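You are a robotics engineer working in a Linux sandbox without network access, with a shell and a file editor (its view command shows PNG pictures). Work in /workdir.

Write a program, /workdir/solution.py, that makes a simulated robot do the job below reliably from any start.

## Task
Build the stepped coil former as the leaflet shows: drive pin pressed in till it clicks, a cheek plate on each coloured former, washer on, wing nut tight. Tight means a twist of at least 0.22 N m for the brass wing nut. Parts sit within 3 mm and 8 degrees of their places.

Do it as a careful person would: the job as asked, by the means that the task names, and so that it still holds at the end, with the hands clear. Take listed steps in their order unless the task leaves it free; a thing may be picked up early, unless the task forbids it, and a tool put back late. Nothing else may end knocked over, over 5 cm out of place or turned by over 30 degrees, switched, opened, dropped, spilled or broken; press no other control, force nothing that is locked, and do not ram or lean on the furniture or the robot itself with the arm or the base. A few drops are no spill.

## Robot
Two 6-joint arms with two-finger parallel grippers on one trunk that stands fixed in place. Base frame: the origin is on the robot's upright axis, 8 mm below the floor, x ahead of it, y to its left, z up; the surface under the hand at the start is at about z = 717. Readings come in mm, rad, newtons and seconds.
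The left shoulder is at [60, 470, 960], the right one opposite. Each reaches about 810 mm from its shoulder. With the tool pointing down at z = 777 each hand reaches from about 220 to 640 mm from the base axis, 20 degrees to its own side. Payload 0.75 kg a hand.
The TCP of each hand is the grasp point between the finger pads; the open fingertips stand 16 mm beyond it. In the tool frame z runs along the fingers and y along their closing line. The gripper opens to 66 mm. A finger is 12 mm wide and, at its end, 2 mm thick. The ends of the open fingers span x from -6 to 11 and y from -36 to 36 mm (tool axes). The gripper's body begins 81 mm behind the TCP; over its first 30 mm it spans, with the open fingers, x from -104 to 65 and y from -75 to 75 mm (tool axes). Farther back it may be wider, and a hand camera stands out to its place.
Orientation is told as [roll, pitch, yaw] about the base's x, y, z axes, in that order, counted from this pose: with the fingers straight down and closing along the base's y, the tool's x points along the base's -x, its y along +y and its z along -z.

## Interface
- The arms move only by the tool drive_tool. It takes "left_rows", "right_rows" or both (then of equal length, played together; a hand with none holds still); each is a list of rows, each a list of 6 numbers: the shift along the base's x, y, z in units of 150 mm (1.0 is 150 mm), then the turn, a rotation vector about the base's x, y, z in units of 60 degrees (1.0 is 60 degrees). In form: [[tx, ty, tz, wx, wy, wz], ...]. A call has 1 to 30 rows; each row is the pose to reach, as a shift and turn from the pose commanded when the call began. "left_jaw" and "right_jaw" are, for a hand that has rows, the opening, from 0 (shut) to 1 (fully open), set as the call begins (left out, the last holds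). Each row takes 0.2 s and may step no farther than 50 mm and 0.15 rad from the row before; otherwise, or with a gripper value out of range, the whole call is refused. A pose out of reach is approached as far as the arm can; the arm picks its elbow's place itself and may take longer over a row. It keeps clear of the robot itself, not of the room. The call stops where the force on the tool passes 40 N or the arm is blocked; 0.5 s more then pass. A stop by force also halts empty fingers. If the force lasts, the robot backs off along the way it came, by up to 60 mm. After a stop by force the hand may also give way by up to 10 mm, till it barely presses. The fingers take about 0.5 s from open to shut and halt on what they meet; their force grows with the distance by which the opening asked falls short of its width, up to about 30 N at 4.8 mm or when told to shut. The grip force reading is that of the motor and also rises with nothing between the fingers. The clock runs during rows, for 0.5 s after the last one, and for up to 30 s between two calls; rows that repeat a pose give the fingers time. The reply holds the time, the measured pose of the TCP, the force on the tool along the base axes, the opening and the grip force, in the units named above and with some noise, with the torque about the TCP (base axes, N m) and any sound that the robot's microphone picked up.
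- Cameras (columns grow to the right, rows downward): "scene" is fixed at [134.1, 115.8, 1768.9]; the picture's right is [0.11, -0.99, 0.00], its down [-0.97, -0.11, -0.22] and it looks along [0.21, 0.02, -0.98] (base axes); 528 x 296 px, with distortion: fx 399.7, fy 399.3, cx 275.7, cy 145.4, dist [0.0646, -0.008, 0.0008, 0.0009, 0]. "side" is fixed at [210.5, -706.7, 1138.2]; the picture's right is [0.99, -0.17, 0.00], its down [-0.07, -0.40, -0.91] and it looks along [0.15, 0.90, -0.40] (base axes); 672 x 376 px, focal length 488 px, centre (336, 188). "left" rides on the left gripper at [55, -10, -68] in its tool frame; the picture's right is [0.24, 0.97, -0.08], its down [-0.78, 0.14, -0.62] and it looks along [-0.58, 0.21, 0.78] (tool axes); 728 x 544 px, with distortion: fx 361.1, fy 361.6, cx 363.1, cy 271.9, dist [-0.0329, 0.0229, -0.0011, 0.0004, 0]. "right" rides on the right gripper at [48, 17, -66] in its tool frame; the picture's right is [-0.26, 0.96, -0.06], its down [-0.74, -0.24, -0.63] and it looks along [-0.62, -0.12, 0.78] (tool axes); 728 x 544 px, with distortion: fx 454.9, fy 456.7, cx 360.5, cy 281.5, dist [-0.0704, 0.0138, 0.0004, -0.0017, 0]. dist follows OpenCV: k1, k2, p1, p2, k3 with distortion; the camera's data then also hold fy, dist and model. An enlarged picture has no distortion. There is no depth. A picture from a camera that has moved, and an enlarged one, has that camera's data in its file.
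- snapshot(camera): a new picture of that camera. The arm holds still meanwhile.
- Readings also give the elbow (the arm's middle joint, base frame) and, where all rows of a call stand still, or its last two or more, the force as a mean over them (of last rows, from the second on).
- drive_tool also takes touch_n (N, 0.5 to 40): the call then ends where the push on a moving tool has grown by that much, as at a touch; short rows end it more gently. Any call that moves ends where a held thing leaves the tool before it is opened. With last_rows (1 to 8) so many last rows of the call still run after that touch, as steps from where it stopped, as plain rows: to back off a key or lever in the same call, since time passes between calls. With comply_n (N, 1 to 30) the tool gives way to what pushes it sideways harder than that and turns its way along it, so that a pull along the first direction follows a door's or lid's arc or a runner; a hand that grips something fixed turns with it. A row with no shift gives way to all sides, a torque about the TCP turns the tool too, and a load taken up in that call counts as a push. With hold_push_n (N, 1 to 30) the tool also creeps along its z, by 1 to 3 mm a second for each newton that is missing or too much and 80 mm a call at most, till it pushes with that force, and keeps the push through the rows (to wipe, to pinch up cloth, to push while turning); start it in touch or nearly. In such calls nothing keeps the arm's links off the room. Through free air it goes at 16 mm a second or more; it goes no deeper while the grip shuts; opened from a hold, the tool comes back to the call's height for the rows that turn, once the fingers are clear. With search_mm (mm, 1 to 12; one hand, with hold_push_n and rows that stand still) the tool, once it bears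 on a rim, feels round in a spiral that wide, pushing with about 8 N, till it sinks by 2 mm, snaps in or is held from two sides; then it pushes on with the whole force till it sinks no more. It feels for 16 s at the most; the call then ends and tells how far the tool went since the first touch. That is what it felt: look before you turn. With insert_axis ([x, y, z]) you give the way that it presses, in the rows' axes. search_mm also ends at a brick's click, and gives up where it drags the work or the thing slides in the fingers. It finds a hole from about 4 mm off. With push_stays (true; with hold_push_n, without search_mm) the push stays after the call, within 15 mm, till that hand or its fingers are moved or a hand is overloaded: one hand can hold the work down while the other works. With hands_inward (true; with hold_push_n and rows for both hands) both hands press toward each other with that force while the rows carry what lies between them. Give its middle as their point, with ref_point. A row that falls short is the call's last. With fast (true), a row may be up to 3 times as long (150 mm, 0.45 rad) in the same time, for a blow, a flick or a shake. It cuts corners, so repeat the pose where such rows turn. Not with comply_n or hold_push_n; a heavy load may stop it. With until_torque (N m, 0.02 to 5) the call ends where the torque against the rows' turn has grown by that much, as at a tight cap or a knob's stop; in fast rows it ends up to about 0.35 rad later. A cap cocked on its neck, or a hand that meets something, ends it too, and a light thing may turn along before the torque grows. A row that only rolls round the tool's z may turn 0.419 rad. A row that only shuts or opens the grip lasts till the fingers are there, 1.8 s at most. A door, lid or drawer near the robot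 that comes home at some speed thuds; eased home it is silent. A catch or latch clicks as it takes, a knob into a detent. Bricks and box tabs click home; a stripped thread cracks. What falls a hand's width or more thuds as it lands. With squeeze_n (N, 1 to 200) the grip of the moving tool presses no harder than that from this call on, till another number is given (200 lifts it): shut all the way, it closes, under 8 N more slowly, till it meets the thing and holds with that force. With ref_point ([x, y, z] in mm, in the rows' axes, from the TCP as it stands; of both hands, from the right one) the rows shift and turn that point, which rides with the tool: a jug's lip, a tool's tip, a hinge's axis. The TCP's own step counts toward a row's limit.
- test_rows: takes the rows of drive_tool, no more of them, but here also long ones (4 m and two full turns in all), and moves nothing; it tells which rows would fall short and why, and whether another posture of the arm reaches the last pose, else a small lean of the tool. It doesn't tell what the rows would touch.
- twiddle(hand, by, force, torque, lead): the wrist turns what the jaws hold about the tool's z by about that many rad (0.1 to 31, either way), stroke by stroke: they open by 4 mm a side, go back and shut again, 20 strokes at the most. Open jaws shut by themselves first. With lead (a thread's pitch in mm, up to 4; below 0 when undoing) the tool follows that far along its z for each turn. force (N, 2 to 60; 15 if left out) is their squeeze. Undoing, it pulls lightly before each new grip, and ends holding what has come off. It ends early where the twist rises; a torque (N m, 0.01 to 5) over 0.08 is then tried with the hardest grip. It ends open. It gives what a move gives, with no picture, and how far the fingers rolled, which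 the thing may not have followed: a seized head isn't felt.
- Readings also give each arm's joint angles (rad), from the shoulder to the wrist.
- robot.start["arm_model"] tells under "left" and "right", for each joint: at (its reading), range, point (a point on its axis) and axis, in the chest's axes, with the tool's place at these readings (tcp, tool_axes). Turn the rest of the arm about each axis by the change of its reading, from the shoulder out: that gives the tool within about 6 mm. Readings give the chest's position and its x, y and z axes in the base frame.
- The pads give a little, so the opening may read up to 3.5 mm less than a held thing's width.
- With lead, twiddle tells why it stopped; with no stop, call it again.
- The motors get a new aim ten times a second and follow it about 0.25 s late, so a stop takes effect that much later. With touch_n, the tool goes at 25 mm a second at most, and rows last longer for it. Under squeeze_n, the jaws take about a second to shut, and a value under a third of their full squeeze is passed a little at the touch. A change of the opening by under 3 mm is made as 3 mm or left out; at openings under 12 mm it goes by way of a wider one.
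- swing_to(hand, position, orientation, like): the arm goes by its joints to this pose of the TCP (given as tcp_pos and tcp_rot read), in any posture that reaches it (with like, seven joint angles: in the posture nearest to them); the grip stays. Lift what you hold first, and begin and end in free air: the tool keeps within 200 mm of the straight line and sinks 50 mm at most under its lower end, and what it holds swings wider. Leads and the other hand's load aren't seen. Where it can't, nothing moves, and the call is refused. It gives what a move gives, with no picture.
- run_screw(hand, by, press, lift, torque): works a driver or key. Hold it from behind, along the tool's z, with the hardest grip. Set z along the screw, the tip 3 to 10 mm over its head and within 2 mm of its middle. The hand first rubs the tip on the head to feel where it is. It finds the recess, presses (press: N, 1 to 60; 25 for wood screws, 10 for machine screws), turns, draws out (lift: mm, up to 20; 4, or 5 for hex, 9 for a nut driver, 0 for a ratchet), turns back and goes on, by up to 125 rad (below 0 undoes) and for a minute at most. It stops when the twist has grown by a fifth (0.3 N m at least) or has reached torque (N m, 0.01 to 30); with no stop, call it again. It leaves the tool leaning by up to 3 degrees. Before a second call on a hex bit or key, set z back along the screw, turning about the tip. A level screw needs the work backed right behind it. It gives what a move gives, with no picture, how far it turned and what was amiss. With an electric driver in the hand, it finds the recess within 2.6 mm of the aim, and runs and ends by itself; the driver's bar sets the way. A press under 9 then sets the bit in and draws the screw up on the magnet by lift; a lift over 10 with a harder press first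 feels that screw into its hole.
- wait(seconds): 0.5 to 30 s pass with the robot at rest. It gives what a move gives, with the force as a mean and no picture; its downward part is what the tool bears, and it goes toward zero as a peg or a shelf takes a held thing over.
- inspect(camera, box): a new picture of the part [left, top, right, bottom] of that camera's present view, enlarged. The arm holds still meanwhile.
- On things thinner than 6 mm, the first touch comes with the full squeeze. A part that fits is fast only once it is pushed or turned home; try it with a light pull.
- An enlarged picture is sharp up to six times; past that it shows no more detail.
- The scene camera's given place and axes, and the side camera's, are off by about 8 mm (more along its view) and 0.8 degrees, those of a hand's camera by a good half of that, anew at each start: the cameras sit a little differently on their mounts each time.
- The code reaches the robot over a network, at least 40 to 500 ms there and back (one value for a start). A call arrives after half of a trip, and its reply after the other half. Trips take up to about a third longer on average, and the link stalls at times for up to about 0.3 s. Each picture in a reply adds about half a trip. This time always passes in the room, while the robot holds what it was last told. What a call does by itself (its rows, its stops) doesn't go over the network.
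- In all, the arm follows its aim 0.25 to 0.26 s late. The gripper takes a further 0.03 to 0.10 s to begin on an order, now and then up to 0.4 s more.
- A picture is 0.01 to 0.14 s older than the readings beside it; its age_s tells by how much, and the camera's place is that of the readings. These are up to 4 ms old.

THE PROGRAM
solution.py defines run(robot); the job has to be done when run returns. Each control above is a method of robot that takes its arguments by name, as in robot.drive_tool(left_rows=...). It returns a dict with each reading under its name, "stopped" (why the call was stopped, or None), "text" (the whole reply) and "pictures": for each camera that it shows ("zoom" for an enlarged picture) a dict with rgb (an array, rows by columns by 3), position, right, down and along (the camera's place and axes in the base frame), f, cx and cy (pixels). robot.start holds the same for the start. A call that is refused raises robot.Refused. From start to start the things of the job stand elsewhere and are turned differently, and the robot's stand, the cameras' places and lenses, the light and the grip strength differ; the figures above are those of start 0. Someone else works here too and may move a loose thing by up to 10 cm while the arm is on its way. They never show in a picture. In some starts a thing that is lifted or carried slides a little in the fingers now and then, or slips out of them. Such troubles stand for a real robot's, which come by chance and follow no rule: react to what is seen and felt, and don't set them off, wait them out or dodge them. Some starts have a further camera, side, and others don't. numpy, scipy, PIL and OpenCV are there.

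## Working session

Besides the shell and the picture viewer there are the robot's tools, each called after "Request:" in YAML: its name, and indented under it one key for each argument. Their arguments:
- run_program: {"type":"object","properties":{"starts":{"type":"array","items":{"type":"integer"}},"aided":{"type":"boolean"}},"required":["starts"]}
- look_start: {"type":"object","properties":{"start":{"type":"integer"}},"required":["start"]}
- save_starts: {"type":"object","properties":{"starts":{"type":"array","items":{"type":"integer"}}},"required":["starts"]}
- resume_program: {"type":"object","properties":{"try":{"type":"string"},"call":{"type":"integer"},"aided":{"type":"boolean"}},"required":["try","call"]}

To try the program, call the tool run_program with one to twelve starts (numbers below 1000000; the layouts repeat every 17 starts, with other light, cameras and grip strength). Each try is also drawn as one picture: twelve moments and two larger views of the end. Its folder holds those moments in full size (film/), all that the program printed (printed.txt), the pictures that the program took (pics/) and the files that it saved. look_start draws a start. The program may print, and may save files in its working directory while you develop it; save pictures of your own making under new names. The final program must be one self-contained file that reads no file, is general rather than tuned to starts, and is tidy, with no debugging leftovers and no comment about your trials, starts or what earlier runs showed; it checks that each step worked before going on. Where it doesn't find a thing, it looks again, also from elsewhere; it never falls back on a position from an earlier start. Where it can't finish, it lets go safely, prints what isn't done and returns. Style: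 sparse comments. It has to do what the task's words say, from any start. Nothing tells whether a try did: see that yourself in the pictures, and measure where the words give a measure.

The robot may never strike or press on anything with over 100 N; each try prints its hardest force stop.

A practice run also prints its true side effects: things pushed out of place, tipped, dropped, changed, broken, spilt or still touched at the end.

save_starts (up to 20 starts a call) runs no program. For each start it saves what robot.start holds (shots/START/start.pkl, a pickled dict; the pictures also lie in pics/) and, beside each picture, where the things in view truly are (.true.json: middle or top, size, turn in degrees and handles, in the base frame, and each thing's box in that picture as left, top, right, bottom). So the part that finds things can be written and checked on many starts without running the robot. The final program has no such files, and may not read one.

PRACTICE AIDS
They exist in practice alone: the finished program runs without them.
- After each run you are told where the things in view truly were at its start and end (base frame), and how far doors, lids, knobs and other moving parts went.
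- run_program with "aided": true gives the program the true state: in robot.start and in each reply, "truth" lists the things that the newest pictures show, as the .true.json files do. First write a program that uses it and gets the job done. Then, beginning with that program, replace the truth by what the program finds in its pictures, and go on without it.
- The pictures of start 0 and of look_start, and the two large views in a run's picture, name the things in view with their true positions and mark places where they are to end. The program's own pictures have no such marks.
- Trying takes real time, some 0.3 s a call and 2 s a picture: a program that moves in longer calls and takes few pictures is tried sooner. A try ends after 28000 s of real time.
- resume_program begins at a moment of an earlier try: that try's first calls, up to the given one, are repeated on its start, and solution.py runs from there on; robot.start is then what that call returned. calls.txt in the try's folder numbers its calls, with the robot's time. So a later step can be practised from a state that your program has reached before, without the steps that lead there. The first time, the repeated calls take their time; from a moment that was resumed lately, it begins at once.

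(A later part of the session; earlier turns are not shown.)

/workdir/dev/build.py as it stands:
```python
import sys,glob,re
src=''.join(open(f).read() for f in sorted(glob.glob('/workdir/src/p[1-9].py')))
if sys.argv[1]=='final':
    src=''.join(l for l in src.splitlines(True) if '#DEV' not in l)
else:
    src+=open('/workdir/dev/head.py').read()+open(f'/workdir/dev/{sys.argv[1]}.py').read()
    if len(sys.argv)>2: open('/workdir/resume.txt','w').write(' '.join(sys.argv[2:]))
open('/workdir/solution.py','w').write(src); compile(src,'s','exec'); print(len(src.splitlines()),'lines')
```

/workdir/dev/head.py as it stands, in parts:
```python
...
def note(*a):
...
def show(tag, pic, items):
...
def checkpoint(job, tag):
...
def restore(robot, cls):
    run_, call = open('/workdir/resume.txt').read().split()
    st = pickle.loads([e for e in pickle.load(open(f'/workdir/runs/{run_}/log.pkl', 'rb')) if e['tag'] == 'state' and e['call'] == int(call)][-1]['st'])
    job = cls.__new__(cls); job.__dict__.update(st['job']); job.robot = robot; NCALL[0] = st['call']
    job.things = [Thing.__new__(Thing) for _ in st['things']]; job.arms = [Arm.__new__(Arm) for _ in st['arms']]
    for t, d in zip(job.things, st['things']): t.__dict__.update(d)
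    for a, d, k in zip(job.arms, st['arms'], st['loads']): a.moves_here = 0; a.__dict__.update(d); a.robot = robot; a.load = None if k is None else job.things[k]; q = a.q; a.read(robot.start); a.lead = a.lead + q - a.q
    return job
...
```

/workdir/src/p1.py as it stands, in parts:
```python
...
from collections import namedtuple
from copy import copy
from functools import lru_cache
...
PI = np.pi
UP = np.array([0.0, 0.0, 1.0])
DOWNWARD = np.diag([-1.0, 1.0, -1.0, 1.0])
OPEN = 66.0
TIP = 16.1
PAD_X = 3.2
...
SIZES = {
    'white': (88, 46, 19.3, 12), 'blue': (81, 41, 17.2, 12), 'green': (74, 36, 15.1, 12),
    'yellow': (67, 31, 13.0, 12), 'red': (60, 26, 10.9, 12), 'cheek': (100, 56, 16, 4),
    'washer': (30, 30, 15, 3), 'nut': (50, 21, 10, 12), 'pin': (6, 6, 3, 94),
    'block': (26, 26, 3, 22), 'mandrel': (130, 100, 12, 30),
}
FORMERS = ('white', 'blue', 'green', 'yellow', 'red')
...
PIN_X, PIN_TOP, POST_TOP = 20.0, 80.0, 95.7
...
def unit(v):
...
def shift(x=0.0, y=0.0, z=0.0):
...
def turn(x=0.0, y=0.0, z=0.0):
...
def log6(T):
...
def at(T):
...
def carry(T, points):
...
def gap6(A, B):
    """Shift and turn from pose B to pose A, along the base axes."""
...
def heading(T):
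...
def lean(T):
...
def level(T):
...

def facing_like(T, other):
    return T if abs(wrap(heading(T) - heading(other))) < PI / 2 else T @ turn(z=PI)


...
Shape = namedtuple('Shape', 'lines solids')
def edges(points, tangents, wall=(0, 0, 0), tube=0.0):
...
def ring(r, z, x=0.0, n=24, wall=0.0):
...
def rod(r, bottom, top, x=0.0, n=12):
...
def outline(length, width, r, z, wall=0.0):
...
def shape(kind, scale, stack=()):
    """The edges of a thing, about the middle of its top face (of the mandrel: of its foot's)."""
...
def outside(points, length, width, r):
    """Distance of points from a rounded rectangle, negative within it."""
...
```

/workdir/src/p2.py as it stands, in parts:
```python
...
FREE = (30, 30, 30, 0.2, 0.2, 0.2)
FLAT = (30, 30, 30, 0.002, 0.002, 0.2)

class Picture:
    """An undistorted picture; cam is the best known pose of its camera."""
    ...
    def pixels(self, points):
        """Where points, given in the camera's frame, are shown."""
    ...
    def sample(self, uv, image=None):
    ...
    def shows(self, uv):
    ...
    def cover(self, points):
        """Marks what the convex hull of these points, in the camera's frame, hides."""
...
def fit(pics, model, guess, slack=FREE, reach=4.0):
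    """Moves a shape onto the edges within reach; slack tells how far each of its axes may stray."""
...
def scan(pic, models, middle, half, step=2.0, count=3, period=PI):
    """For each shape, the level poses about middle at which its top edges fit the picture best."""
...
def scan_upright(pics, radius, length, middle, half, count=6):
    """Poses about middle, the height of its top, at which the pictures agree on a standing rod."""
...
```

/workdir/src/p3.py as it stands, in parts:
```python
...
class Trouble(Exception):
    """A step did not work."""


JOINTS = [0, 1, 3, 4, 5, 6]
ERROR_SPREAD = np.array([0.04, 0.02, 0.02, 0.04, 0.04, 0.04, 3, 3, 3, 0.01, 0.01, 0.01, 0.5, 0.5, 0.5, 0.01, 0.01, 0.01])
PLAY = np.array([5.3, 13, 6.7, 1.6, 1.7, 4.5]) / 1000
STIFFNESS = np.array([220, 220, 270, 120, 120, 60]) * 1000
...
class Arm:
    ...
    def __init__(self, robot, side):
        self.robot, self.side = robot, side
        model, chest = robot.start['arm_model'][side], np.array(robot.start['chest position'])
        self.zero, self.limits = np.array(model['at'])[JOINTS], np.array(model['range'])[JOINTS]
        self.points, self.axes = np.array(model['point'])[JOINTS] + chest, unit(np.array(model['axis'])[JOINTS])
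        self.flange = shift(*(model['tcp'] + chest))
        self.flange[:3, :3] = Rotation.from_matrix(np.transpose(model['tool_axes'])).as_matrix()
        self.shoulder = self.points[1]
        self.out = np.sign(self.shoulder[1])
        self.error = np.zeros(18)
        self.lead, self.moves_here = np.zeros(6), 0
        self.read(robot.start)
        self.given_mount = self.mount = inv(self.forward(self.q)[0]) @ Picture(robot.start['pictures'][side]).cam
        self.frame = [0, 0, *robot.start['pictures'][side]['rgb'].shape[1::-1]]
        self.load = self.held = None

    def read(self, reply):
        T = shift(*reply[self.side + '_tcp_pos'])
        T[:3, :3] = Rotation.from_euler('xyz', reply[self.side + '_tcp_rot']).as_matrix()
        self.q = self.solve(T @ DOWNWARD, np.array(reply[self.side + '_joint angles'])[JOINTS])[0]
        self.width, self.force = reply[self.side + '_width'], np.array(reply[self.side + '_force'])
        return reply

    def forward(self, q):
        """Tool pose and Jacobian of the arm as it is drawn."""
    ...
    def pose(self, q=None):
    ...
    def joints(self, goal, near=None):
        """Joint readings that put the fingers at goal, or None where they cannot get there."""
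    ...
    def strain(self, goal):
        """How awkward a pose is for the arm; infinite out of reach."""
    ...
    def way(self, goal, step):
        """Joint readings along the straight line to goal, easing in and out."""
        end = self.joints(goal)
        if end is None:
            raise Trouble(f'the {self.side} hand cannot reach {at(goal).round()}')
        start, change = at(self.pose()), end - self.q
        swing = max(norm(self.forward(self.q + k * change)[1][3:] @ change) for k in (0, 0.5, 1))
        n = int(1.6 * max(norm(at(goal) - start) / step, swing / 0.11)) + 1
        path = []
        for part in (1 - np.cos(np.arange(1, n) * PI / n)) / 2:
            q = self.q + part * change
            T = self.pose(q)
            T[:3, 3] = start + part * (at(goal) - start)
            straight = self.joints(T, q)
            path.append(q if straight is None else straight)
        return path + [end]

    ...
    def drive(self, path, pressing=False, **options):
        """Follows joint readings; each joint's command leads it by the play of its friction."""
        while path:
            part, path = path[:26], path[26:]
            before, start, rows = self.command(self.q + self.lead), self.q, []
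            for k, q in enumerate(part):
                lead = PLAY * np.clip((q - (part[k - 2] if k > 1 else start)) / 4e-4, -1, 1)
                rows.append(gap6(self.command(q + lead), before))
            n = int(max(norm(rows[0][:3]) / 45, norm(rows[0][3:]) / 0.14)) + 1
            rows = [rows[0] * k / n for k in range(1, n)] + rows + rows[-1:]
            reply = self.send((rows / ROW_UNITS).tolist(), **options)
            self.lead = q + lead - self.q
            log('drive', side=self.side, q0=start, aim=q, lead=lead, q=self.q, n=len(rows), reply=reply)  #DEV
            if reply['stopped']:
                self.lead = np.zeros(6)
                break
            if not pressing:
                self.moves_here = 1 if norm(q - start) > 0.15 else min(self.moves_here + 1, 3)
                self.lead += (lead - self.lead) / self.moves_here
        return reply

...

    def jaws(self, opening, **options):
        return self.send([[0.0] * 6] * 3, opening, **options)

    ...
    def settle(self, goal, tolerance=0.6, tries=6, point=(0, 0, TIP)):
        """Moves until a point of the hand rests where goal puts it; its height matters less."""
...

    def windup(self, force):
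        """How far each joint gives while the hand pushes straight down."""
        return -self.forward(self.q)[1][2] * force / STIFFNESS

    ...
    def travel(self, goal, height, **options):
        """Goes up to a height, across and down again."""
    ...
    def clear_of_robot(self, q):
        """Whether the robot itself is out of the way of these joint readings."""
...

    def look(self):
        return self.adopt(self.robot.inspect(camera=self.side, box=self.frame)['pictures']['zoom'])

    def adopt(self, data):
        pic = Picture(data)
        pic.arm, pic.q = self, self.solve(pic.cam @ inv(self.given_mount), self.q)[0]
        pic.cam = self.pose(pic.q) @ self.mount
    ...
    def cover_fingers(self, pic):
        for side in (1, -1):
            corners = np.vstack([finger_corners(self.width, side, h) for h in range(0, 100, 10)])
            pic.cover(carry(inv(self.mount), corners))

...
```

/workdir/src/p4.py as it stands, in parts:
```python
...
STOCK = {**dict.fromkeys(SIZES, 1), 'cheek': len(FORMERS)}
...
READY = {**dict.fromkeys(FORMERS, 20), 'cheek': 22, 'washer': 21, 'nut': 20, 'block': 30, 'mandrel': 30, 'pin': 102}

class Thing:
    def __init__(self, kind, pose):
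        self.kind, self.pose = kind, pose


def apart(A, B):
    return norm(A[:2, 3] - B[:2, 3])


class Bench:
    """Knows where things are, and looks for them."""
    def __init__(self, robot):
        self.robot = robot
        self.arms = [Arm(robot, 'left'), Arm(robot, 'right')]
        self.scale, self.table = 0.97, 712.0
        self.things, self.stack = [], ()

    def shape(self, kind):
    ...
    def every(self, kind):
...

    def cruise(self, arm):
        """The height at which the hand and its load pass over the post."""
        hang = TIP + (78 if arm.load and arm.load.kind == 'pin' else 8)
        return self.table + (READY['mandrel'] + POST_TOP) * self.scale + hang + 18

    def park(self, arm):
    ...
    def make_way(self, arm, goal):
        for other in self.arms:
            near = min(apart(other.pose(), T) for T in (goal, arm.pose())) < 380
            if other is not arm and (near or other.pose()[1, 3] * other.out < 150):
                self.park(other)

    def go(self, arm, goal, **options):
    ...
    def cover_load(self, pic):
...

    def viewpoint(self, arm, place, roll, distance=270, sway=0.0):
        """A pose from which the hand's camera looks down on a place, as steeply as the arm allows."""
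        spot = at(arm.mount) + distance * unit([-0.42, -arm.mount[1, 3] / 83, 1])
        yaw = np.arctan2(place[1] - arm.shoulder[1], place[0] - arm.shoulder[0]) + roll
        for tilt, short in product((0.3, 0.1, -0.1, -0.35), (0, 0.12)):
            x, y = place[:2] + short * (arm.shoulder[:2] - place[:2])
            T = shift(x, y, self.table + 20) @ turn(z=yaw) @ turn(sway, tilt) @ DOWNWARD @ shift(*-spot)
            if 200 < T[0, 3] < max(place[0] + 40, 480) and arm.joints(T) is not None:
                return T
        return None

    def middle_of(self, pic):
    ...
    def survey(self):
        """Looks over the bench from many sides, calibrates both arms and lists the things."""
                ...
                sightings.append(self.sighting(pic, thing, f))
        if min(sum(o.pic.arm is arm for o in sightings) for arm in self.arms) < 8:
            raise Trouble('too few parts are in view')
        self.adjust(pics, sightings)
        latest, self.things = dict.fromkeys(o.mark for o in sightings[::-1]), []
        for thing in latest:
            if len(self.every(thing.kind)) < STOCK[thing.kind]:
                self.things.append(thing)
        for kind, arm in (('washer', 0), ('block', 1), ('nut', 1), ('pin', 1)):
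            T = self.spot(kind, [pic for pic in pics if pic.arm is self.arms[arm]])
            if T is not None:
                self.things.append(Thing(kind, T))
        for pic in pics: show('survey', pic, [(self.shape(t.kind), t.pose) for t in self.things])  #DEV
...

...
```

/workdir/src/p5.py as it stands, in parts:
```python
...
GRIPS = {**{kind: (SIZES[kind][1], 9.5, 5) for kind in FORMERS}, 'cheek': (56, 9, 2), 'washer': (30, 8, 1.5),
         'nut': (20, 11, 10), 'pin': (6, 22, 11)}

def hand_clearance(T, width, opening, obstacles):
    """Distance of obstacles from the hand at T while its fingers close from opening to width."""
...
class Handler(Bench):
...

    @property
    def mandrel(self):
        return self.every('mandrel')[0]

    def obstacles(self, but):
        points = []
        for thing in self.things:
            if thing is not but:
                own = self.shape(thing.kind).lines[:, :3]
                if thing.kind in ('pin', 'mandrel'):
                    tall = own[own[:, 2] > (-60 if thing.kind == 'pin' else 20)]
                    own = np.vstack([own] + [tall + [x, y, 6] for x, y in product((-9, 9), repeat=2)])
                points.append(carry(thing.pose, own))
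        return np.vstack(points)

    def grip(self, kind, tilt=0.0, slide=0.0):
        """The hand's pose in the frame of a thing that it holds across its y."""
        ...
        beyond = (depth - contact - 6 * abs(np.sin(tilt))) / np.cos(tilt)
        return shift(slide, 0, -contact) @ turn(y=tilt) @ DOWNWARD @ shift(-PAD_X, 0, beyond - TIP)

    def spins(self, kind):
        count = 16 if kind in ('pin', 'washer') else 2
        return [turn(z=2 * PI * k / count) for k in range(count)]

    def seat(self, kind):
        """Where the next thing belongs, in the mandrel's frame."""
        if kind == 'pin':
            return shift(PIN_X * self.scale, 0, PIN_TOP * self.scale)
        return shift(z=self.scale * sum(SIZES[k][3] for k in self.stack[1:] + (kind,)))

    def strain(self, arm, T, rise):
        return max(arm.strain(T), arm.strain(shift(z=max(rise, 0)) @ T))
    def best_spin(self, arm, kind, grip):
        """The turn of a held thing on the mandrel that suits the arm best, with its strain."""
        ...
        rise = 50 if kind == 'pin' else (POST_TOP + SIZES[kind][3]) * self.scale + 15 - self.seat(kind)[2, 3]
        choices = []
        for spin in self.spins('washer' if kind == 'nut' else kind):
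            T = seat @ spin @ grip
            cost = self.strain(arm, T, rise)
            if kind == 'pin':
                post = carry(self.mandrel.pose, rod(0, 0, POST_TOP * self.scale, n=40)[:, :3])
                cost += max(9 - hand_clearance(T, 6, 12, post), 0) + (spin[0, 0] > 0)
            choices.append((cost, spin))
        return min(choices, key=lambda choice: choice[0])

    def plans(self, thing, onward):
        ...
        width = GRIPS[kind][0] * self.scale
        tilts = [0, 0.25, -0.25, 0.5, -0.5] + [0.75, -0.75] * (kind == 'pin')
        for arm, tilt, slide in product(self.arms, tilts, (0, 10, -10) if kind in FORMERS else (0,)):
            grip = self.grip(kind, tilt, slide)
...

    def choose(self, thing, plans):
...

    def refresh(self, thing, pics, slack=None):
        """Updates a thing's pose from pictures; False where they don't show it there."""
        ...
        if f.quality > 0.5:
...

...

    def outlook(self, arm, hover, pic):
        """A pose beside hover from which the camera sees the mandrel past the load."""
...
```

```bash
cd /workdir; cp -r src /tmp/src_old; python3 - <<'E'
import re
def sub(f,a,b):
    s=open(f).read(); assert s.count(a)==1,(f,a,s.count(a)); open(f,'w').write(s.replace(a,b))
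sub('src/p2.py',"FLAT = (30, 30, 30, 0.002, 0.002, 0.2)","FLAT = (3, 3, 3, 0.002, 0.002, 0.2)")
sub('src/p1.py',"def facing_like(","def apart(A, B):\n    return norm(A[:2, 3] - B[:2, 3])\n\n\ndef facing_like(")
f='src/p3.py'
sub(f,"        self.lead, self.moves_here = np.zeros(6), 0\n","        self.lead, self.moves_here, self.heard = np.zeros(6), 0, ''\n")
sub(f,"""np.array(reply[self.side + '_force'])
        return reply
""","""reply[self.side + '_ft_torque'][2]
        self.force = np.array(reply[self.side + '_force'])  #DEV
        self.heard += str(reply.get('heard') or '')
        return reply

    def distance(self, T):
        return norm(T[:2, 3] - self.shoulder[:2])
""")
sub(f,"self.width, self.force = reply","self.width, self.twist = reply")
sub(f,"""            if reply['stopped']:
                self.lead = np.zeros(6)
                break
""","""            if reply['stopped']:
                self.lead = np.zeros(6)
            if self.load and (self.width < 1.5 or 'left the tool' in (reply['stopped'] or '')):
                raise Trouble(f'the {NAMES[self.unload().kind]} slipped out of the fingers')
            if reply['stopped']:
                break
""")
sub(f,"    def jaws(self, opening","""    def unload(self):
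        thing, self.load = self.load, None
        thing.pose = self.pose() @ self.held
        return thing

    def jaws(self, opening""")
sub(f,"    def windup(self","""    def wrist(self, q=None):
        \"\"\"How far the upright hand is rolled, clockwise from above.\"\"\"
        return -np.sign(self.forward(self.q)[1][5, 5]) * (self.q if q is None else q)[5]

    def roll(self, goal, **options):
        change = np.r_[np.zeros(5), np.sign(self.forward(self.q)[1][5, 5]) * (self.wrist() - goal)]
        parts = np.linspace(0, 1, int(abs(change[5]) / 0.25) + 2)
        return self.drive([self.q + part * change for part in parts], fast=True, **options)

    def windup(self""")
sub(f,"""    def look(self):
        return self.adopt(self.robot.inspect(camera=self.side, box=self.frame)['pictures']['zoom'])

    def adopt(self, data):
        pic = Picture(data)
""","""    def look(self, point=None):
        \"\"\"A picture of the whole view, or an enlarged one of what is round a point.\"\"\"
        size = np.array(self.lens.clear.shape[::-1])
        box = np.r_[0, 0, size]
        if point is not None:
            middle = self.lens.pixels(carry(inv(self.pose() @ self.mount), point))
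            box = box / 3 + np.tile(np.clip(middle - size / 6, 0, size * 2 / 3), 2)
        pic = Picture(self.robot.inspect(camera=self.side, box=box.astype(int).tolist())['pictures']['zoom'])
""")
sub(f,"""        self.given_mount = self.mount = inv(self.forward(self.q)[0]) @ Picture(robot.start['pictures'][side]).cam
        self.frame = [0, 0, *robot.start['pictures'][side]['rgb'].shape[1::-1]]
""","""        self.lens = Picture(robot.start['pictures'][side])
        self.given_mount = self.mount = inv(self.forward(self.q)[0]) @ self.lens.cam
""")
sub(f,"pic.cover(carry(inv(self.mount), corners))","pic.cover(carry(inv(self.mount) if pic.arm is self else inv(pic.cam) @ self.pose(), corners))")
sub('src/p1.py',"WING = ","""NAMES = {**{kind: kind + ' former' for kind in FORMERS}, 'cheek': 'cheek plate', 'washer': 'washer',
         'nut': 'wing nut', 'pin': 'drive pin', 'mandrel': 'mandrel'}
WING = """)

f='src/p4.py'
sub(f,"""    def __init__(self, kind, pose):
        self.kind, self.pose = kind, pose


def apart(A, B):
    return norm(A[:2, 3] - B[:2, 3])
""","""    def __init__(self, kind, pose, known=True):
        self.kind, self.pose, self.known = kind, pose, known
""")
sub(f,"\n\n\nclass Thing:","\nBOARD = 8.0\nBoard = namedtuple('Board', 'pose length width')\n\n\nclass Thing:")
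sub(f,"        self.things, self.stack = [], ()\n","        self.things, self.boards, self.stack = [], [], ()\n")
sub(f,"    def cruise(self","""    @property
    def mandrel(self):
        return self.every('mandrel')[0]

    def seat(self, kind):
        \"\"\"Where the next thing belongs, in the mandrel's frame.\"\"\"
        if kind == 'pin':
            return shift(PIN_X * self.scale, 0, PIN_TOP * self.scale)
        return shift(z=self.scale * sum(SIZES[k][3] for k in self.stack[1:] + (kind,)))

    def other(self, arm):
        return self.arms[arm is self.arms[0]]

    def cruise(self""")
sub(f,"""        for other in self.arms:
            near = min(apart(other.pose(), T) for T in (goal, arm.pose())) < 380
            if other is not arm and (near or other.pose()[1, 3] * other.out < 150):
                self.park(other)
""","""        other = self.other(arm)
        if min(apart(other.pose(), T) for T in (goal, arm.pose())) < 380 or other.pose()[1, 3] * other.out < 150:
            self.park(other)
""")
sub(f,"distance=270, sway=0.0):","distance=270, sway=0.0, tilts=(0.3, 0.1, -0.1, -0.35)):")
sub(f,"product((0.3, 0.1, -0.1, -0.35), (0, 0.12))","product(tilts, (0, 0.12))")
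s=open(f).read(); s=s[:s.index("        for kind, arm in (('washer', 0)")]
s+='''        self.list_the_rest(pics)
        for pic in pics: show('survey', pic, [(self.shape(t.kind), t.pose) for t in self.things] + [(Shape(outline(*b[1:], 1, 0), []), b.pose) for b in self.boards])  #DEV
        note('table', self.table, [(t.kind, at(t.pose).round().tolist(), t.known) for t in self.things], [np.r_[at(b.pose), b[1:]] for b in self.boards])  #DEV

    def list_the_rest(self, pics):
        """Adds the boards, the small things and whatever the survey has not shown yet."""
        for group, others in ((FORMERS, ('mandrel', 'block', 'nut', 'pin')), (('cheek',), ('washer',))):
            seen = [at(thing.pose) for thing in self.things if thing.kind in group]
            if not seen:
                raise Trouble('a board of parts is not in view')
            middle = shift(*np.mean(seen, 0))
            self.boards.append(self.board(pics, middle))
            arm = min(self.arms, key=lambda arm: arm.distance(middle))
            for kind in others + group:
                while len(self.every(kind)) < STOCK[kind]:
                    self.things.append(Thing(kind, middle, known=False))
                    self.spot(self.things[-1], [pic for pic in pics if pic.arm is arm])

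    def board(self, pics, middle):
        """The wooden board round middle, told from the table by its warmer colour."""
        span, top = np.arange(-280, 280, 2.0), self.table + BOARD * self.scale
        grid = np.dstack(np.meshgrid(span + middle[0, 3], span + middle[1, 3], top))
        warmth, voters = np.zeros((2, *grid.shape[:2]))
        for pic in pics:
            uv = pic.pixels(carry(inv(pic.cam), grid))
            red, _, blue = np.moveaxis(pic.sample(uv, pic.rgb), 2, 0)
            warmth += pic.shows(uv) * (red - blue) / (red + blue + 10)
            voters += pic.shows(uv)
        warmth /= np.maximum(voters, 1)
        near = norm(grid - at(middle), axis=2) < 90
        wood = warmth > (np.median(warmth[near]) + np.percentile(warmth[voters > 0], 40)) / 2
        for thing in self.things:
            if thing.kind in FORMERS:
                wood &= outside(carry(inv(thing.pose), grid), *SIZES[thing.kind][:3]) > 5
        labels = cv2.connectedComponents(cv2.morphologyEx(np.uint8(wood), cv2.MORPH_OPEN, np.ones((7, 7))))[1]
        points = grid[np.isin(labels, labels[near]) & (labels > 0)]
        if not len(points):
            raise Trouble('a board of parts is not in view')
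        centre, size, degrees = cv2.minAreaRect(np.float32(points[:, :2]))
        return Board(shift(*centre, top) @ turn(z=np.radians(degrees)), *size)

    def guesses(self, kind, pic):
        """Poses at which a thing might lie in a picture: on a board, on the table or on the post."""
        tops = {READY[kind], SIZES[kind][3] + BOARD}
        areas = [([*self.middle_of(pic), self.table + top * self.scale], 200) for top in tops]
        if self.stack and kind != 'mandrel':
            areas += [(carry(self.mandrel.pose, z * UP), 20) for z in (self.seat(kind)[2, 3], POST_TOP * self.scale)]
        step, period = 1.25 if SIZES[kind][0] < 55 else 2.5, 2 * PI if kind == 'mandrel' else PI
        return [T for area in areas for T in scan(pic, [self.shape(kind)], *area, step, STOCK[kind] + 1, period)[0]]

    def spot(self, thing, pics):
        """Sets a thing's pose to where the pictures together show it, if they do."""
        kind, model, fits = thing.kind, self.shape(thing.kind), []
        if kind == 'pin':
            middle = [*np.mean([self.middle_of(pic) for pic in pics], 0), self.table + READY[kind] * self.scale]
            poses = scan_upright(pics, 3 * self.scale, 94 * self.scale, middle, 330, 10)
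            fits = [fit(pics, model, T, FLAT, 2) for T in poses if apart(T, self.mandrel.pose) > 40]
            fits.append(fit(pics, model, shift(z=3) @ self.mandrel.pose @ self.seat(kind), FREE, 4))
        else:
            for pic in pics:
                for T in self.guesses(kind, pic):
                    alone = fit([pic], model, T, FREE, 4)
                    if alone.quality > 0.45:
                        starts = (T, FLAT), (level(alone.pose), FLAT), (alone.pose, FREE)
                        fits += [fit(pics, model, *start, 2) for start in starts]
        fits = [f for f in fits if f.quality > 0.55 and f.shown > 0.7 and self.vacant(thing, f.pose)]
        note('spot', kind, sorted([round(float(f.quality), 2) for f in fits])[::-1][:6])  #DEV
        if fits:
            thing.pose, thing.known = max(fits, key=lambda f: f.quality - 0.03 * (lean(f.pose) > 0.01)).pose, True
            show('spot ' + kind, pics[-1], [(model, thing.pose)])  #DEV

    def vacant(self, thing, T):
        """Whether no other thing is known to be at T."""
        others = [other for other in self.things if other.known and other is not thing]
        if thing.kind == 'pin':
            return True
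        if self.mandrel in others and apart(T, self.mandrel.pose) < 30:
            return (inv(self.mandrel.pose @ self.seat(thing.kind)) @ T)[2, 3] > -2.5
        return all(norm(at(T) - at(other.pose)) > 10 for other in others)

    def find(self, thing):
        """Looks for a thing where it was last, then around there, then all over the bench."""
        last = np.clip(at(thing.pose)[:2], [270, -420], [520, 560])
        places = sorted(np.array(list(product((300, 470), range(-420, 600, 160)))), key=lambda p: norm(p - last))
        for place in [last] + places:
            arm, pics = min(self.arms, key=lambda arm: arm.distance(shift(*place)) + 150 * bool(arm.load)), []
            for roll in np.array([1, 0, -1]) * (0.8 if arm.wrist() < 0 else -0.8):
                T = self.viewpoint(arm, place, roll, 350 if arm.load else 290)
                if T is not None:
                    self.go(arm, T, opening=None if arm.load else OPEN)
                    pics.append(self.cover_load(self.look(arm)))
            if len(pics) > 1:
                self.spot(thing, pics)
            if thing.known:
                note('FOUND', thing.kind, at(thing.pose), lean(thing.pose))  #DEV
                return
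        raise Missing(f'the {NAMES[thing.kind]} is nowhere to be seen')
'''
open(f,'w').write(s)
sub('src/p3.py','''    """A step did not work."""
''','''    """A step did not work."""


class Missing(Trouble):
    """A thing was not found anywhere."""
''')

f='src/p5.py'
sub(f,"'pin': (6, 22, 11)}","'pin': (6, 22, 11), 'mandrel': (10, 18, 9)}\nCOMFORT = 552")
sub(f,"""    @property
    def mandrel(self):
        return self.every('mandrel')[0]

""","")
sub(f,"            if thing is not but:\n","            if thing.known and thing is not but and all(thing is not arm.load for arm in self.arms):\n")
sub(f,"        points = []\n        for thing","        points = [[0, 0, 0]]\n        for thing")
sub(f,'''    def seat(self, kind):
        """Where the next thing belongs, in the mandrel's frame."""
        if kind == 'pin':
            return shift(PIN_X * self.scale, 0, PIN_TOP * self.scale)
        return shift(z=self.scale * sum(SIZES[k][3] for k in self.stack[1:] + (kind,)))

''','''    def post(self):
        return carry(self.mandrel.pose, np.outer(np.linspace(0, POST_TOP * self.scale - 6, 40), UP))

''')
sub(f,"""        choices = []
        for spin in self.spins('washer' if kind == 'nut' else kind):
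            T = seat @ spin @ grip
            cost = self.strain(arm, T, rise)
            if kind == 'pin':
                post = carry(self.mandrel.pose, rod(0, 0, POST_TOP * self.scale, n=40)[:, :3])
                cost += max(9 - hand_clearance(T, 6, 12, post), 0) + (spin[0, 0] > 0)
            choices.append((cost, spin))
""","""        width, post, choices = GRIPS[kind][0], self.post(), []
        for spin in self.spins('washer' if kind == 'nut' else kind):
            T = seat @ spin @ grip
            cost = self.strain(arm, T, rise) + max(9 - hand_clearance(T, width, width + 6, post), 0)
            choices.append((cost + (kind == 'pin' and spin[0, 0] > 0), spin))
""")
sub(f,"16 if kind in ('pin', 'washer')","16 if kind in ('pin', 'washer', 'mandrel')")
sub(f,"""        return shift(slide, 0, -contact) @ turn""","""        top = self.seat('mandrel')[2, 3] if kind == 'mandrel' else 0
        return shift(slide, 0, top - contact) @ turn""")
sub(f,"[0.75, -0.75] * (kind == 'pin')","[0.63, -0.63, 0.78, -0.78] * (kind in ('pin', 'mandrel'))")
sub(f,"        for arm, tilt, slide in product(self.arms, tilts,","        idle = [arm for arm in self.arms if not arm.load]\n        for arm, tilt, slide in product(idle, tilts,")
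s=open(f).read(); a=s.index("    def refresh("); b=s.index("    def outlook(")
s=s[:a]+'''    def refresh(self, thing, pics):
        """Updates the pose of a thing that the pictures should show about where it was."""
        model, slack = self.shape(thing.kind), (3, 3, 1.5, *[0.002 if lean(thing.pose) < 0.03 else 0.03] * 2, 0.1)
        f = fit(pics, model, thing.pose, slack, 2.5)
        if f.quality < 0.8:
            f = max(f, fit(pics, model, thing.pose, slack, 7), key=lambda f: f.quality)
        note('refresh', thing.kind, f.quality, f.shown, gap6(f.pose, thing.pose) * [1, 1, 1, 57, 57, 57])  #DEV
        show(f'{thing.kind} {f.quality:.2f}', pics[-1], [(self.shape(thing.kind), f.pose)])  #DEV
        if f.quality < 0.55:
            raise Trouble(f'the {NAMES[thing.kind]} is not where it was')
        thing.pose = f.pose

    def grasp(self, thing, arm, grip, opening):
        def above(height):
            return shift(z=height) @ thing.pose @ grip

        kind, pics = thing.kind, []
        self.go(arm, above(70), opening=OPEN)
        for height in (70, 34 if kind == 'pin' else 26):
            arm.settle(above(height), 4, 1)
            pics.append(self.look(arm))
            self.refresh(thing, pics)
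        arm.jaws(opening)
        arm.settle(above(27 if kind == 'pin' else 15), 1.0, 3)
        arm.move(above(0), 6)
        note('at grip', gap6(arm.pose(), above(0))[:3])  #DEV
        arm.settle(above(0), 1.2, 2)
        arm.jaws(0, squeeze_n=8 if kind == 'nut' else 200)
        note('width', arm.width, GRIPS[thing.kind][0] * self.scale)  #DEV
        if abs(arm.width + 1 - GRIPS[kind][0] * self.scale) > 2:
            arm.jaws(0)
        if abs(arm.width + 1 - GRIPS[kind][0] * self.scale) > 3:
            raise Trouble(f'the fingers did not get the {NAMES[kind]}')

    def take(self, thing, plan):
        arm, thing.pose = plan.arm, thing.pose @ plan.spin
        self.grasp(thing, arm, plan.grip, plan.opening)
        arm.load, arm.held = thing, inv(arm.pose()) @ thing.pose
        arm.held[1, 3] = 0
        arm.move(shift(z=35) @ arm.pose(), 12)

    def check_load(self, arm, more=()):
        """Measures how the load sits in the fingers; returns the picture, with the load marked as hiding."""
        pic, kind = self.look(arm), arm.load.kind
        hand, best = arm.pose(pic.q), None
        slack = (1.5, 0.5, 0.5, 0.02, 0.05, 0.01) if kind == 'pin' else (3, 1, 3, 0.02, 0.1, 0.05)
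        slides = product((0, 4, -4, 9, -9), (0, 4, -4), np.radians([0, 8, -8, 17, -17, 28, -28]))
        for x, z, tilt in sorted(slides, key=lambda slide: norm(np.array(slide) / [4, 4, 0.17])):
            guess = hand @ shift(PAD_X + x, 0, TIP - 4 + z) @ turn(y=tilt) @ shift(-PAD_X, 0, 4 - TIP) @ arm.held
            f = fit([pic, *more], self.shape(kind), guess, slack, 2.5)
            if best is None or f.quality > best.quality + 0.04:
                best = f
            if best.quality > 0.9:
                break
        note('held', kind, best.quality, best.shown, log6(inv(hand @ arm.held) @ best.pose) * [1, 1, 1, 57, 57, 57], 'w', arm.width)  #DEV
        for p in (pic, *more): show(f'held {best.quality:.2f}', p, [(self.shape(kind), best.pose)])  #DEV
        if best.quality < 0.45:
            raise Trouble(f'the {NAMES[kind]} sits askew in the fingers')
        arm.held = inv(hand) @ best.pose
        return self.cover_load(pic)

    def let_go(self, arm, rise):
        arm.unload()
        arm.jaws(arm.width + 14)
        arm.move(shift(z=rise) @ arm.pose(), 10)

    def clutter(self, but):
        """Points of the other things and of the boards' edges."""
        return np.vstack([self.obstacles(but)[::3]] + [carry(b.pose, outline(*b[1:], 1, 0)[:, :3]) for b in self.boards])

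    def over_table(self, T, margin):
        """Whether a place lies that far behind the line of the boards' near corners."""
        corners = [min(carry(b.pose, outline(*b[1:], 1, 0)[:, :3]), key=lambda p: p[0]) for b in self.boards]
        xs, ys, _ = np.transpose(sorted(corners, key=lambda p: p[1]))
        return T[0, 3] > np.interp(T[1, 3], ys, xs) + margin

    def free_place(self, arm, takers):
        """A level resting pose for the load, clear of all else and as handy as can be for the takers."""
        length, width, r, height = np.array(SIZES[arm.load.kind]) * self.scale
        clutter, here, places = self.clutter(arm.load), arm.pose(), []
        for x, y in product(range(245, 520, 12), range(-300, 420, 12)):
            plain, fitted = (outside(carry(inv(b.pose), [x, y, 0]), *b[1:], 1) < 0 for b in self.boards)
            spot = shift(x, y, self.table + plain * BOARD * self.scale + height)
            cost = sum(max(a.distance(spot) - COMFORT, 0) for a in takers) / 20 + apart(spot, here) / 1000
            for yaw in np.arange(12) * PI / 6 if cost < 6 and not fitted and self.over_table(spot, 40) else ():
                T = spot @ turn(z=yaw)
                room = outside(carry(inv(T), clutter), length, width + 14, r).min()
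                if room > 3:
                    places.append((cost + max(14 - room, 0) / 4 + max(270 - x, 0) / 60, T))
        for _, T in sorted(places, key=lambda place: place[0]):
            hand = T @ inv(arm.held)
            if self.strain(arm, hand, self.cruise(arm) - hand[2, 3]) < 3 and all(
                    a is arm or self.in_reach(a, arm.load.kind, T) for a in takers):
                if arm.clear_of_robot(arm.joints(hand)):
                    note('place', _, at(T), heading(T))  #DEV
                    return T
        raise Trouble(f'there is no room to set the {NAMES[arm.load.kind]} down')

    def in_reach(self, arm, kind, T):
        grips = (spin @ self.grip(kind, tilt) for tilt in (0, -0.25, -0.5) for spin in self.spins(kind))
        return any(self.strain(arm, T @ grip, 150) < 1.5 for grip in grips)

    def put_down(self, arm, takers):
        place = self.free_place(arm, takers)
        self.go(arm, shift(z=25) @ place @ inv(arm.held))
        with suppress(Trouble):
            self.check_load(arm)
        arm.settle(shift(z=10) @ place @ inv(arm.held), 2, 2)
        arm.move(shift(z=-1.5) @ place @ inv(arm.held), 3, pressing=True)
        self.let_go(arm, 30)

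'''+s[b:]
open(f,'w').write(s)
sub('src/p1.py',"from copy import copy","from contextlib import suppress\nfrom copy import copy")
E
cat > src/p6.py <<'E'


# ---------------------------------------------------------------- the job

STEPS = ('pin', *(kind for former in FORMERS for kind in (former, 'cheek')), 'washer', 'nut')
TIGHT = 0.6


class Course:
    """The upright line along which a held thing goes home; heights count from where it enters."""

    def __init__(self, job, arm):
        kind, self.arm, self.mandrel = arm.load.kind, arm, job.mandrel
        cost, spin = job.best_spin(arm, kind, inv(arm.held))
        if cost > 8:
            raise Trouble(f'the {NAMES[kind]} cannot be set in place as it is held')
        entry = (SIZES[kind][3] + (kind != 'pin') * POST_TOP) * job.scale
        self.end = job.seat(kind)[2, 3] - entry
        self.entry = shift(z=-self.end) @ job.seat(kind) @ spin
        self.foot = -SIZES[kind][3] * job.scale * UP

    def hand(self, height, x=0.0, y=0.0, yaw=0.0):
        return self.mandrel.pose @ self.entry @ shift(x, y, height) @ turn(z=yaw) @ inv(self.arm.held)

    def where(self):
        return carry(inv(self.mandrel.pose @ self.entry) @ self.arm.pose() @ self.arm.held, self.foot) - self.foot

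    def height(self):
        return self.where()[2]

    def press(self, force, then=()):
        self.arm.press(self.hand(self.height()), force, then)


class Job(Handler):
    def __init__(self, robot):
        super().__init__(robot)
        self.main_side = 0

    @property
    def main(self):
        """The arm on the cheek plates' side, which has to reach the mandrel with ease."""
        return self.arms[self.main_side]

    def build(self):
        if not self.things:  #DEV
            self.survey(); self.main_side = int(np.argmin([arm.distance(self.boards[1].pose) for arm in self.arms])); checkpoint(self, 'survey')  #DEV
        for kind in STEPS[len(self.stack):]:
            thing = min(self.every(kind), key=lambda t: (not t.known, apart(t.pose, self.mandrel.pose)))
            self.persist(thing)
            self.things.remove(thing)
            self.stack += (kind,)
            checkpoint(self, kind)  #DEV

    def persist(self, thing, tries=8):
        for attempt in range(tries):
            try:
                if attempt:
                    self.recover(thing, regrip=attempt % 2 == 0)
                return self.install(thing)
            except Trouble as trouble:
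                note('TROUBLE', trouble)  #DEV
                if attempt == tries - 1 or isinstance(trouble, Missing):
                    raise

    def holder(self):
        return next((arm for arm in self.arms if arm.load), None)

    def rise(self, arm):
        rise = self.cruise(arm) - arm.pose()[2, 3]
        if not arm.load and rise > 8:
            arm.jaws(arm.width + 14)
        while rise > 8 and arm.joints(shift(z=rise) @ arm.pose()) is None:
            rise -= 10
        if rise > 8:
            arm.move(shift(z=rise) @ arm.pose(), 8)

    def recover(self, thing, regrip):
        """Backs away and finds out anew where things are."""
        for arm in self.arms:
            self.rise(arm)
        arm, self.mandrel.known = self.holder(), False
        thing.known = bool(arm)
        self.find(self.mandrel)
        if arm and regrip and thing.kind != 'pin':
            self.put_down(arm, [arm, self.main])

    def install(self, thing):
        for sought in (self.mandrel, thing):
            if not sought.known:
                self.find(sought)
        self.draw_near()
        if not self.holder() and not self.started(thing):
            self.fetch(thing)
        if self.holder():
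            self.set_in_place(self.holder())
        if thing.kind == 'pin':
            self.press_pin(self.nearest(), thing)
            self.straighten_pin(self.nearest())
        elif thing.kind == 'nut':
            self.turn_nut(self.nearest(), thing)

    def nearest(self):
        return min(self.arms, key=lambda arm: arm.distance(self.mandrel.pose))

    def started(self, thing):
        """Whether a plate lies in its place, or the pin or nut has begun to go into its own."""
        T = inv(self.mandrel.pose @ self.seat(thing.kind)) @ thing.pose
        aside, above = {'pin': (9, 11), 'nut': (2.5, 12)}.get(thing.kind, (2.8, 2))
        return norm(T[:2, 3]) < aside and -3 < T[2, 3] < above and lean(T) < 0.15

    def draw_near(self):
        """Slides the mandrel by its post to where the arms can work on it, if it stands too far."""
        mandrel, limits, holder = self.mandrel, {self.main: COMFORT}, self.holder()
        if holder and holder.load.kind == 'pin':
            limits.setdefault(holder, COMFORT + 10 + 205 * np.sin(lean(holder.held)))

        def excess(T):
            return sum(max(arm.distance(T) - limit, 0) for arm, limit in limits.items())

        def room(T):
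            return outside(carry(inv(T), clutter), *np.array(SIZES['mandrel'][:3]) * self.scale).min()

        def onward(arm, grip):
            return max(9 - hand_clearance(mandrel.pose @ grip, 20, 20, self.post()), 0)

        if excess(mandrel.pose) < 12 or len(self.stack) > 5:
            return
        clutter, moves = self.clutter(mandrel), [(excess(mandrel.pose) - 5, None)]
        least = min(room(mandrel.pose) - 2, 6)
        for angle in np.arange(48) * PI / 24:
            for distance in range(10, 280, 10):
                move = shift(distance * np.cos(angle), distance * np.sin(angle))
                T = move @ mandrel.pose
                if room(T) < least or T[0, 3] < 290 or not self.over_table(T, 65):
                    break
                moves.append((excess(T) + distance / 12 + max(15 - room(T), 0) / 2, move))
        move = min(moves, key=lambda item: item[0])[1]
        if move is None:
            return
        plans = [plan._replace(cost=plan.cost + plan.arm.strain(move @ mandrel.pose @ plan.spin @ plan.grip)
                               + 3 * bool(self.stack) * abs(plan.spin[1, 0])) for plan in self.plans(mandrel, onward)]
        plan = self.choose(mandrel, sorted((p for p in plans if p.cost < 12), key=lambda p: p.cost))
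        note('DRAG', at(move), bool(plan))  #DEV
        if plan:
            arm = plan.arm
            self.grasp(mandrel, arm, plan.spin @ plan.grip, plan.opening)
            start = arm.pose()
            for part in np.linspace(0, 1, int(norm(at(move)) / 15) + 2)[1:]:
                reply = arm.move(shift(*at(move) * part) @ start, 4, pressing=True)
                note('drag', gap6(arm.pose(), start)[:3], arm.force, arm.width)  #DEV
                if reply['stopped'] or arm.width < 3:
                    break
            arm.press(arm.pose(), 0)
            mandrel.pose, mandrel.known = shift(*gap6(arm.pose(), start)[:2]) @ mandrel.pose, False
            self.rise(arm)
            self.find(mandrel)

    def fetch(self, thing):
        """Takes a thing, by way of a place that both arms reach where that is easier."""
        def onward(arm, grip):
            return self.best_spin(arm, thing.kind, grip)[0]

        plan = self.choose(thing, self.plans(thing, onward))
        if thing.kind != 'pin' and (plan is None or plan.cost > 2.2):
            plans = self.plans(thing, lambda arm, grip: np.inf if arm is self.nearest() else 1.6)
            passing = self.choose(thing, [p for p in plans if plan is None or p.cost < plan.cost])
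            if passing:
                self.take(thing, passing)
                self.put_down(passing.arm, self.arms)
                plan = self.choose(thing, self.plans(thing, onward))
        if plan is None:
            raise Trouble(f'the {NAMES[thing.kind]} cannot be reached')
        self.take(thing, plan)

    def witness(self, arm):
        """The other hand's picture of the pin's hole, placed by the mandrel that it shows."""
        other, mandrel = self.other(arm), self.mandrel.pose
        for roll in (0, 0.35, -0.35, 0.7, -0.7):
            T = self.viewpoint(other, at(mandrel), roll, 440, tilts=[-0.5])
            if T is not None and apart(T, arm.pose()) > 230 and unit(at(inv(mandrel) @ T)[:2])[0] > -0.85:
                if norm(at(other.pose()) - at(T)) > 30:
                    other.travel(T, self.cruise(other), opening=OPEN)
                pic = other.look(carry(mandrel, [10, 0, 35]))
                for hand in self.arms:
                    hand.cover_fingers(pic)
                f = fit([pic], self.shape('mandrel'), mandrel, (5, 5, 5, 0.005, 0.005, 0.01), 5)
                note('witness', f.quality, f.shown, gap6(f.pose, mandrel) * [1, 1, 1, 57, 57, 57])  #DEV
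                pic.cam = mandrel @ inv(f.pose) @ pic.cam
                return [pic] if f.quality > 0.55 else []
        return []

    def engage(self, arm):
        """Gets the pin's tip into its hole, or the post into the held thing."""
        kind, pic = arm.load.kind, self.check_load(arm)
        course = Course(self, arm)
        self.go(arm, self.outlook(arm, course.hand(110 if kind == 'pin' else 15), pic))
        pics = [self.check_load(arm)]
        self.refresh(self.mandrel, pics)
        push, entered = {'pin': (7, 3), 'nut': (4.5, 1.3)}.get(kind, (9, 4))
        for attempt in range(8):
            arm.move(course.hand(8), 5 if attempt else 15)
            pic = self.check_load(arm, self.witness(arm) if kind == 'pin' else ())
            aside = (attempt > 2) * np.array([np.cos(2.5 * attempt), np.sin(2.5 * attempt)])
            arm.settle(course.hand(2.5, *aside), 0.6, 5, carry(arm.held, course.foot))
            before = course.where()  #DEV
            arm.move(course.hand(-push, *aside), 2, pressing=True)
            if kind == 'nut':
                self.check_load(arm)
            note('TRY', kind, attempt, before, course.where(), arm.force)  #DEV
            if course.height() < -entered and norm(course.where()[:2]) < (1.5 if kind == 'nut' else 4):
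                return course
        raise Trouble(f'the {NAMES[kind]} does not go into place')

    def set_in_place(self, arm):
        thing, course = arm.load, self.engage(arm)
        if thing.kind not in ('pin', 'nut'):
            self.lower(arm, course)
        for force in {'pin': (3, 5, 7, 9, 0), 'nut': (2, 0)}.get(thing.kind, (4, 0)):
            course.press(force)
        note('home', thing.kind, course.where(), course.end)  #DEV
        self.let_go(arm, 28 - course.height())
        if thing.kind not in ('pin', 'nut'):
            thing.pose = facing_like(self.mandrel.pose @ self.seat(thing.kind), thing.pose)
            self.refresh(thing, [self.look(arm)])
            if not self.started(thing):
                raise Trouble(f'the {NAMES[thing.kind]} does not lie in its place')

    def lower(self, arm, course):
        """Slides a plate down the post, stirring it free where it catches."""
        goal, stirs = course.height(), 0
        while course.height() > course.end + 3:
            goal = max(min(goal, course.height()) - 14, course.end - 2)
            arm.move(course.hand(goal), 3, pressing=True)
            note('   down', goal, course.where(), arm.force)  #DEV
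            if course.height() > goal + 4.5:
                if stirs == 5:
                    raise Trouble(f'the {NAMES[arm.load.kind]} is stuck on the post')
                goal, stirs = course.height(), stirs + 1
                course.press(4, [course.hand(goal, 1.2 * np.cos(0.9 * k), 1.2 * np.sin(0.9 * k),
                                             (0.03 + 0.02 * stirs) * np.sin(k * PI / 10)) for k in range(20)]
                             + [course.hand(goal)])
                note('STIR', course.where(), arm.force)  #DEV

    def over_pin(self, arm):
        """A function that gives the upright hand's pose with its fingertips at a point by the pin."""
        def hand(point, spin):
            return self.mandrel.pose @ shift(*point) @ spin @ DOWNWARD @ shift(-2.5, 0, -TIP)

        seat = at(self.seat('pin'))
        best = min(self.spins('cheek'), key=lambda spin: self.strain(arm, hand(seat, spin), 50) + spin[0, 0] / 4)
        return lambda point: hand(point, best)

    def pin_top(self, arm, height):
        """Where the top of the pin, which may lean in its hole, is in the mandrel's frame."""
        foot, length, pics = shift(PIN_X * self.scale), 88 * self.scale, []
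        views = [self.mandrel.pose @ foot @ turn(z=yaw) @ shift(8, 0, 130) @ DOWNWARD for yaw in (0.9, 2.35, -2.35, -0.9)]
        views = sorted(views, key=arm.strain)[:2]
        self.make_way(arm, views[0])
        for T in views:
            arm.travel(T, T[2, 3], opening=OPEN)
            pics.append(self.look(arm))
        self.refresh(self.mandrel, pics)
        model = Shape(self.shape('pin').lines + np.r_[length * UP, np.zeros(7)], [])
        guess = self.mandrel.pose @ foot @ shift(z=height - length)
        f = max((fit(pics, model, guess @ turn(*tilt), (0.3, 0.3, 1, 0.05, 0.05, 0.001), 2.5)
                 for tilt in product((0, 0.05, -0.05), repeat=2)), key=lambda f: f.quality)
        note('pin top', f.quality, f.shown, carry(inv(self.mandrel.pose) @ f.pose, length * UP) - at(self.seat('pin')))  #DEV
        for pic in pics: show('pin top', pic, [(model, f.pose)])  #DEV
        if f.quality < 0.5:
            raise Trouble('the drive pin does not stand in its hole')
        return carry(inv(self.mandrel.pose) @ f.pose, length * UP)

    def clicked(self):
        return any(sound in arm.heard for arm in self.arms for sound in ('snap', 'click'))

    def press_pin(self, arm, pin):
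        """Presses on the pin with the shut fingertips, harder and harder until it clicks."""
        if self.clicked():
            return
        top, seat = self.pin_top(arm, (inv(self.mandrel.pose) @ pin.pose)[2, 3]), at(self.seat('pin'))
        hand = self.over_pin(arm)
        arm.move(hand(top + 25 * UP), opening=0, squeeze_n=200)
        arm.settle(hand(top + 2 * UP))
        arm.press(hand(top), 3)
        for force in (4, 6, 10, 14, 18, 22, 26, 30, 34):
            proud = (arm.pose() - hand(seat))[2, 3]
            note('press', force, gap6(arm.pose(), hand(seat))[:3], arm.force)  #DEV
            if self.clicked() or proud < -4 or arm.press(hand(seat + proud * UP), force)['stopped']:
                break
        arm.press(arm.pose(), 0)
        arm.move(hand(seat + 30 * UP), 8)
        if not self.clicked():
            raise Trouble('the drive pin has not clicked')

    def straighten_pin(self, arm):
        seat, hand = at(self.seat('pin')), self.over_pin(arm)
        for attempt in range(6):
            top = self.pin_top(arm, seat[2])
            if norm(top[:2] - seat[:2]) < 0.7 + 0.1 * attempt:
                return
            arm.move(hand(top + 25 * UP), opening=18)
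            arm.settle(hand(top + 4 * UP), 1, 3)
            arm.move(hand(top - 8 * UP), 3)
            arm.jaws(0, squeeze_n=200)
            arm.settle(hand(seat - 8 * UP), 0.5, 5)
            note('straight', gap6(arm.pose(), hand(seat))[:3], arm.width)  #DEV
            arm.jaws(18)
            arm.move(shift(z=35) @ arm.pose(), 6)

    def see_nut(self, arm, nut):
        """Updates the pose of the nut on the post; returns its height over the washer."""
        pic, seat = self.look(arm), self.seat('nut')
        rest = copy(pic)
        rest.clear = pic.clear.copy()
        rest.cover(carry(inv(pic.cam) @ nut.pose, np.vstack([ring(16, z)[:, :3] for z in (5, -14)])))
        self.refresh(self.mandrel, [rest])
        guess = self.mandrel.pose @ shift(z=(inv(self.mandrel.pose) @ nut.pose)[2, 3])
        f = max((fit([pic], self.shape('nut'), guess @ turn(z=k * PI / 16), (0.3, 0.3, 1.5, 0.02, 0.02, 0.2), 2)
                 for k in range(16)), key=lambda f: f.quality)
        note('NUT', f.quality, at(inv(self.mandrel.pose @ seat) @ f.pose), lean(f.pose) * 57, heading(inv(self.mandrel.pose) @ f.pose))  #DEV
        show('nut', pic, [(self.shape('nut'), f.pose)])  #DEV
        nut.pose = f.pose
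        if f.quality < 0.5 or not self.started(nut):
            raise Trouble('the wing nut does not sit on the post')
        return (inv(self.mandrel.pose @ seat) @ f.pose)[2, 3]

    def turn_nut(self, arm, nut):
        """Pushes the wings round with the half open fingers, stroke by stroke."""
        def hand(yaw, offset=0.0, rise=0.0):
            place = shift(*at(self.mandrel.pose)[:2], nut.pose[2, 3] - 5 + rise)
            return place @ turn(z=yaw) @ DOWNWARD @ shift(-offset, 0, -TIP)

        def yaw_at(wrist):
            return heading(arm.pose() @ DOWNWARD) + arm.wrist() - wrist

        self.go(arm, min((hand(k * PI / 4, rise=22) for k in range(8)), key=arm.strain), opening=OPEN, squeeze_n=200)
        for _ in range(30):
            gap = self.see_nut(arm, nut)
            start = (yaw_at(-2.7) - heading(nut.pose)) % PI - 2.7
            arm.roll(start)
            arm.settle(hand(yaw_at(start), PAD_X * (gap < 1.9)), 0.8, 4)
            arm.jaws(28 * self.scale)
            if gap >= 1.9:
                arm.roll(min(start + 4.3, 2.75), until_torque=0.3)
                note('stroke', start, arm.wrist(), arm.twist, gap6(arm.pose(), hand(0))[:3], arm.width)  #DEV
            while gap < 1.9 and arm.wrist() < 2.6 and arm.twist < TIGHT:
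                arm.move(hand(yaw_at(arm.wrist() + 0.12), PAD_X))
                note('   twist', arm.wrist(), arm.twist, gap6(arm.pose(), hand(yaw_at(arm.wrist()), PAD_X))[:3], arm.width, arm.force)  #DEV
            tight = arm.twist >= TIGHT
            arm.roll(arm.wrist() - 0.15)
            arm.jaws(OPEN)
            if tight:
                if self.see_nut(arm, nut) > 1.2:
                    raise Trouble('the wing nut binds above the washer')
                return
        raise Trouble('the wing nut does not get tight')

    def withdraw(self):
        """Sets down whatever is still held and takes both hands away."""
        for arm in sorted(self.arms, key=lambda arm: arm.pose()[2, 3]):
            with suppress(Trouble):
                self.rise(arm)
                if arm.load:
                    self.put_down(arm, [arm])
            with suppress(Trouble):
                self.park(arm)


def run(robot):
    job = Job(robot)
    try:
        job.build()
    except Trouble as trouble:
        print(f'Stopped: {trouble}. Not done:', ', '.join(NAMES[kind] for kind in STEPS[len(job.stack):]))
    finally:
        job.withdraw()
E
cat > dev/full.py <<'E'
def main(j):
    try: j.build(); note('DONE'); print('DONE')
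    finally: j.withdraw()
E
sed -i "s/a.moves_here = 0; a.__dict__/a.moves_here = 0; a.heard = ''; a.__dict__/" dev/head.py
python3 dev/build.py full; python3 -m pyflakes solution.py 2>&1 | head
```

```text
1615 lines
python3.13: No module named pyflakes
```

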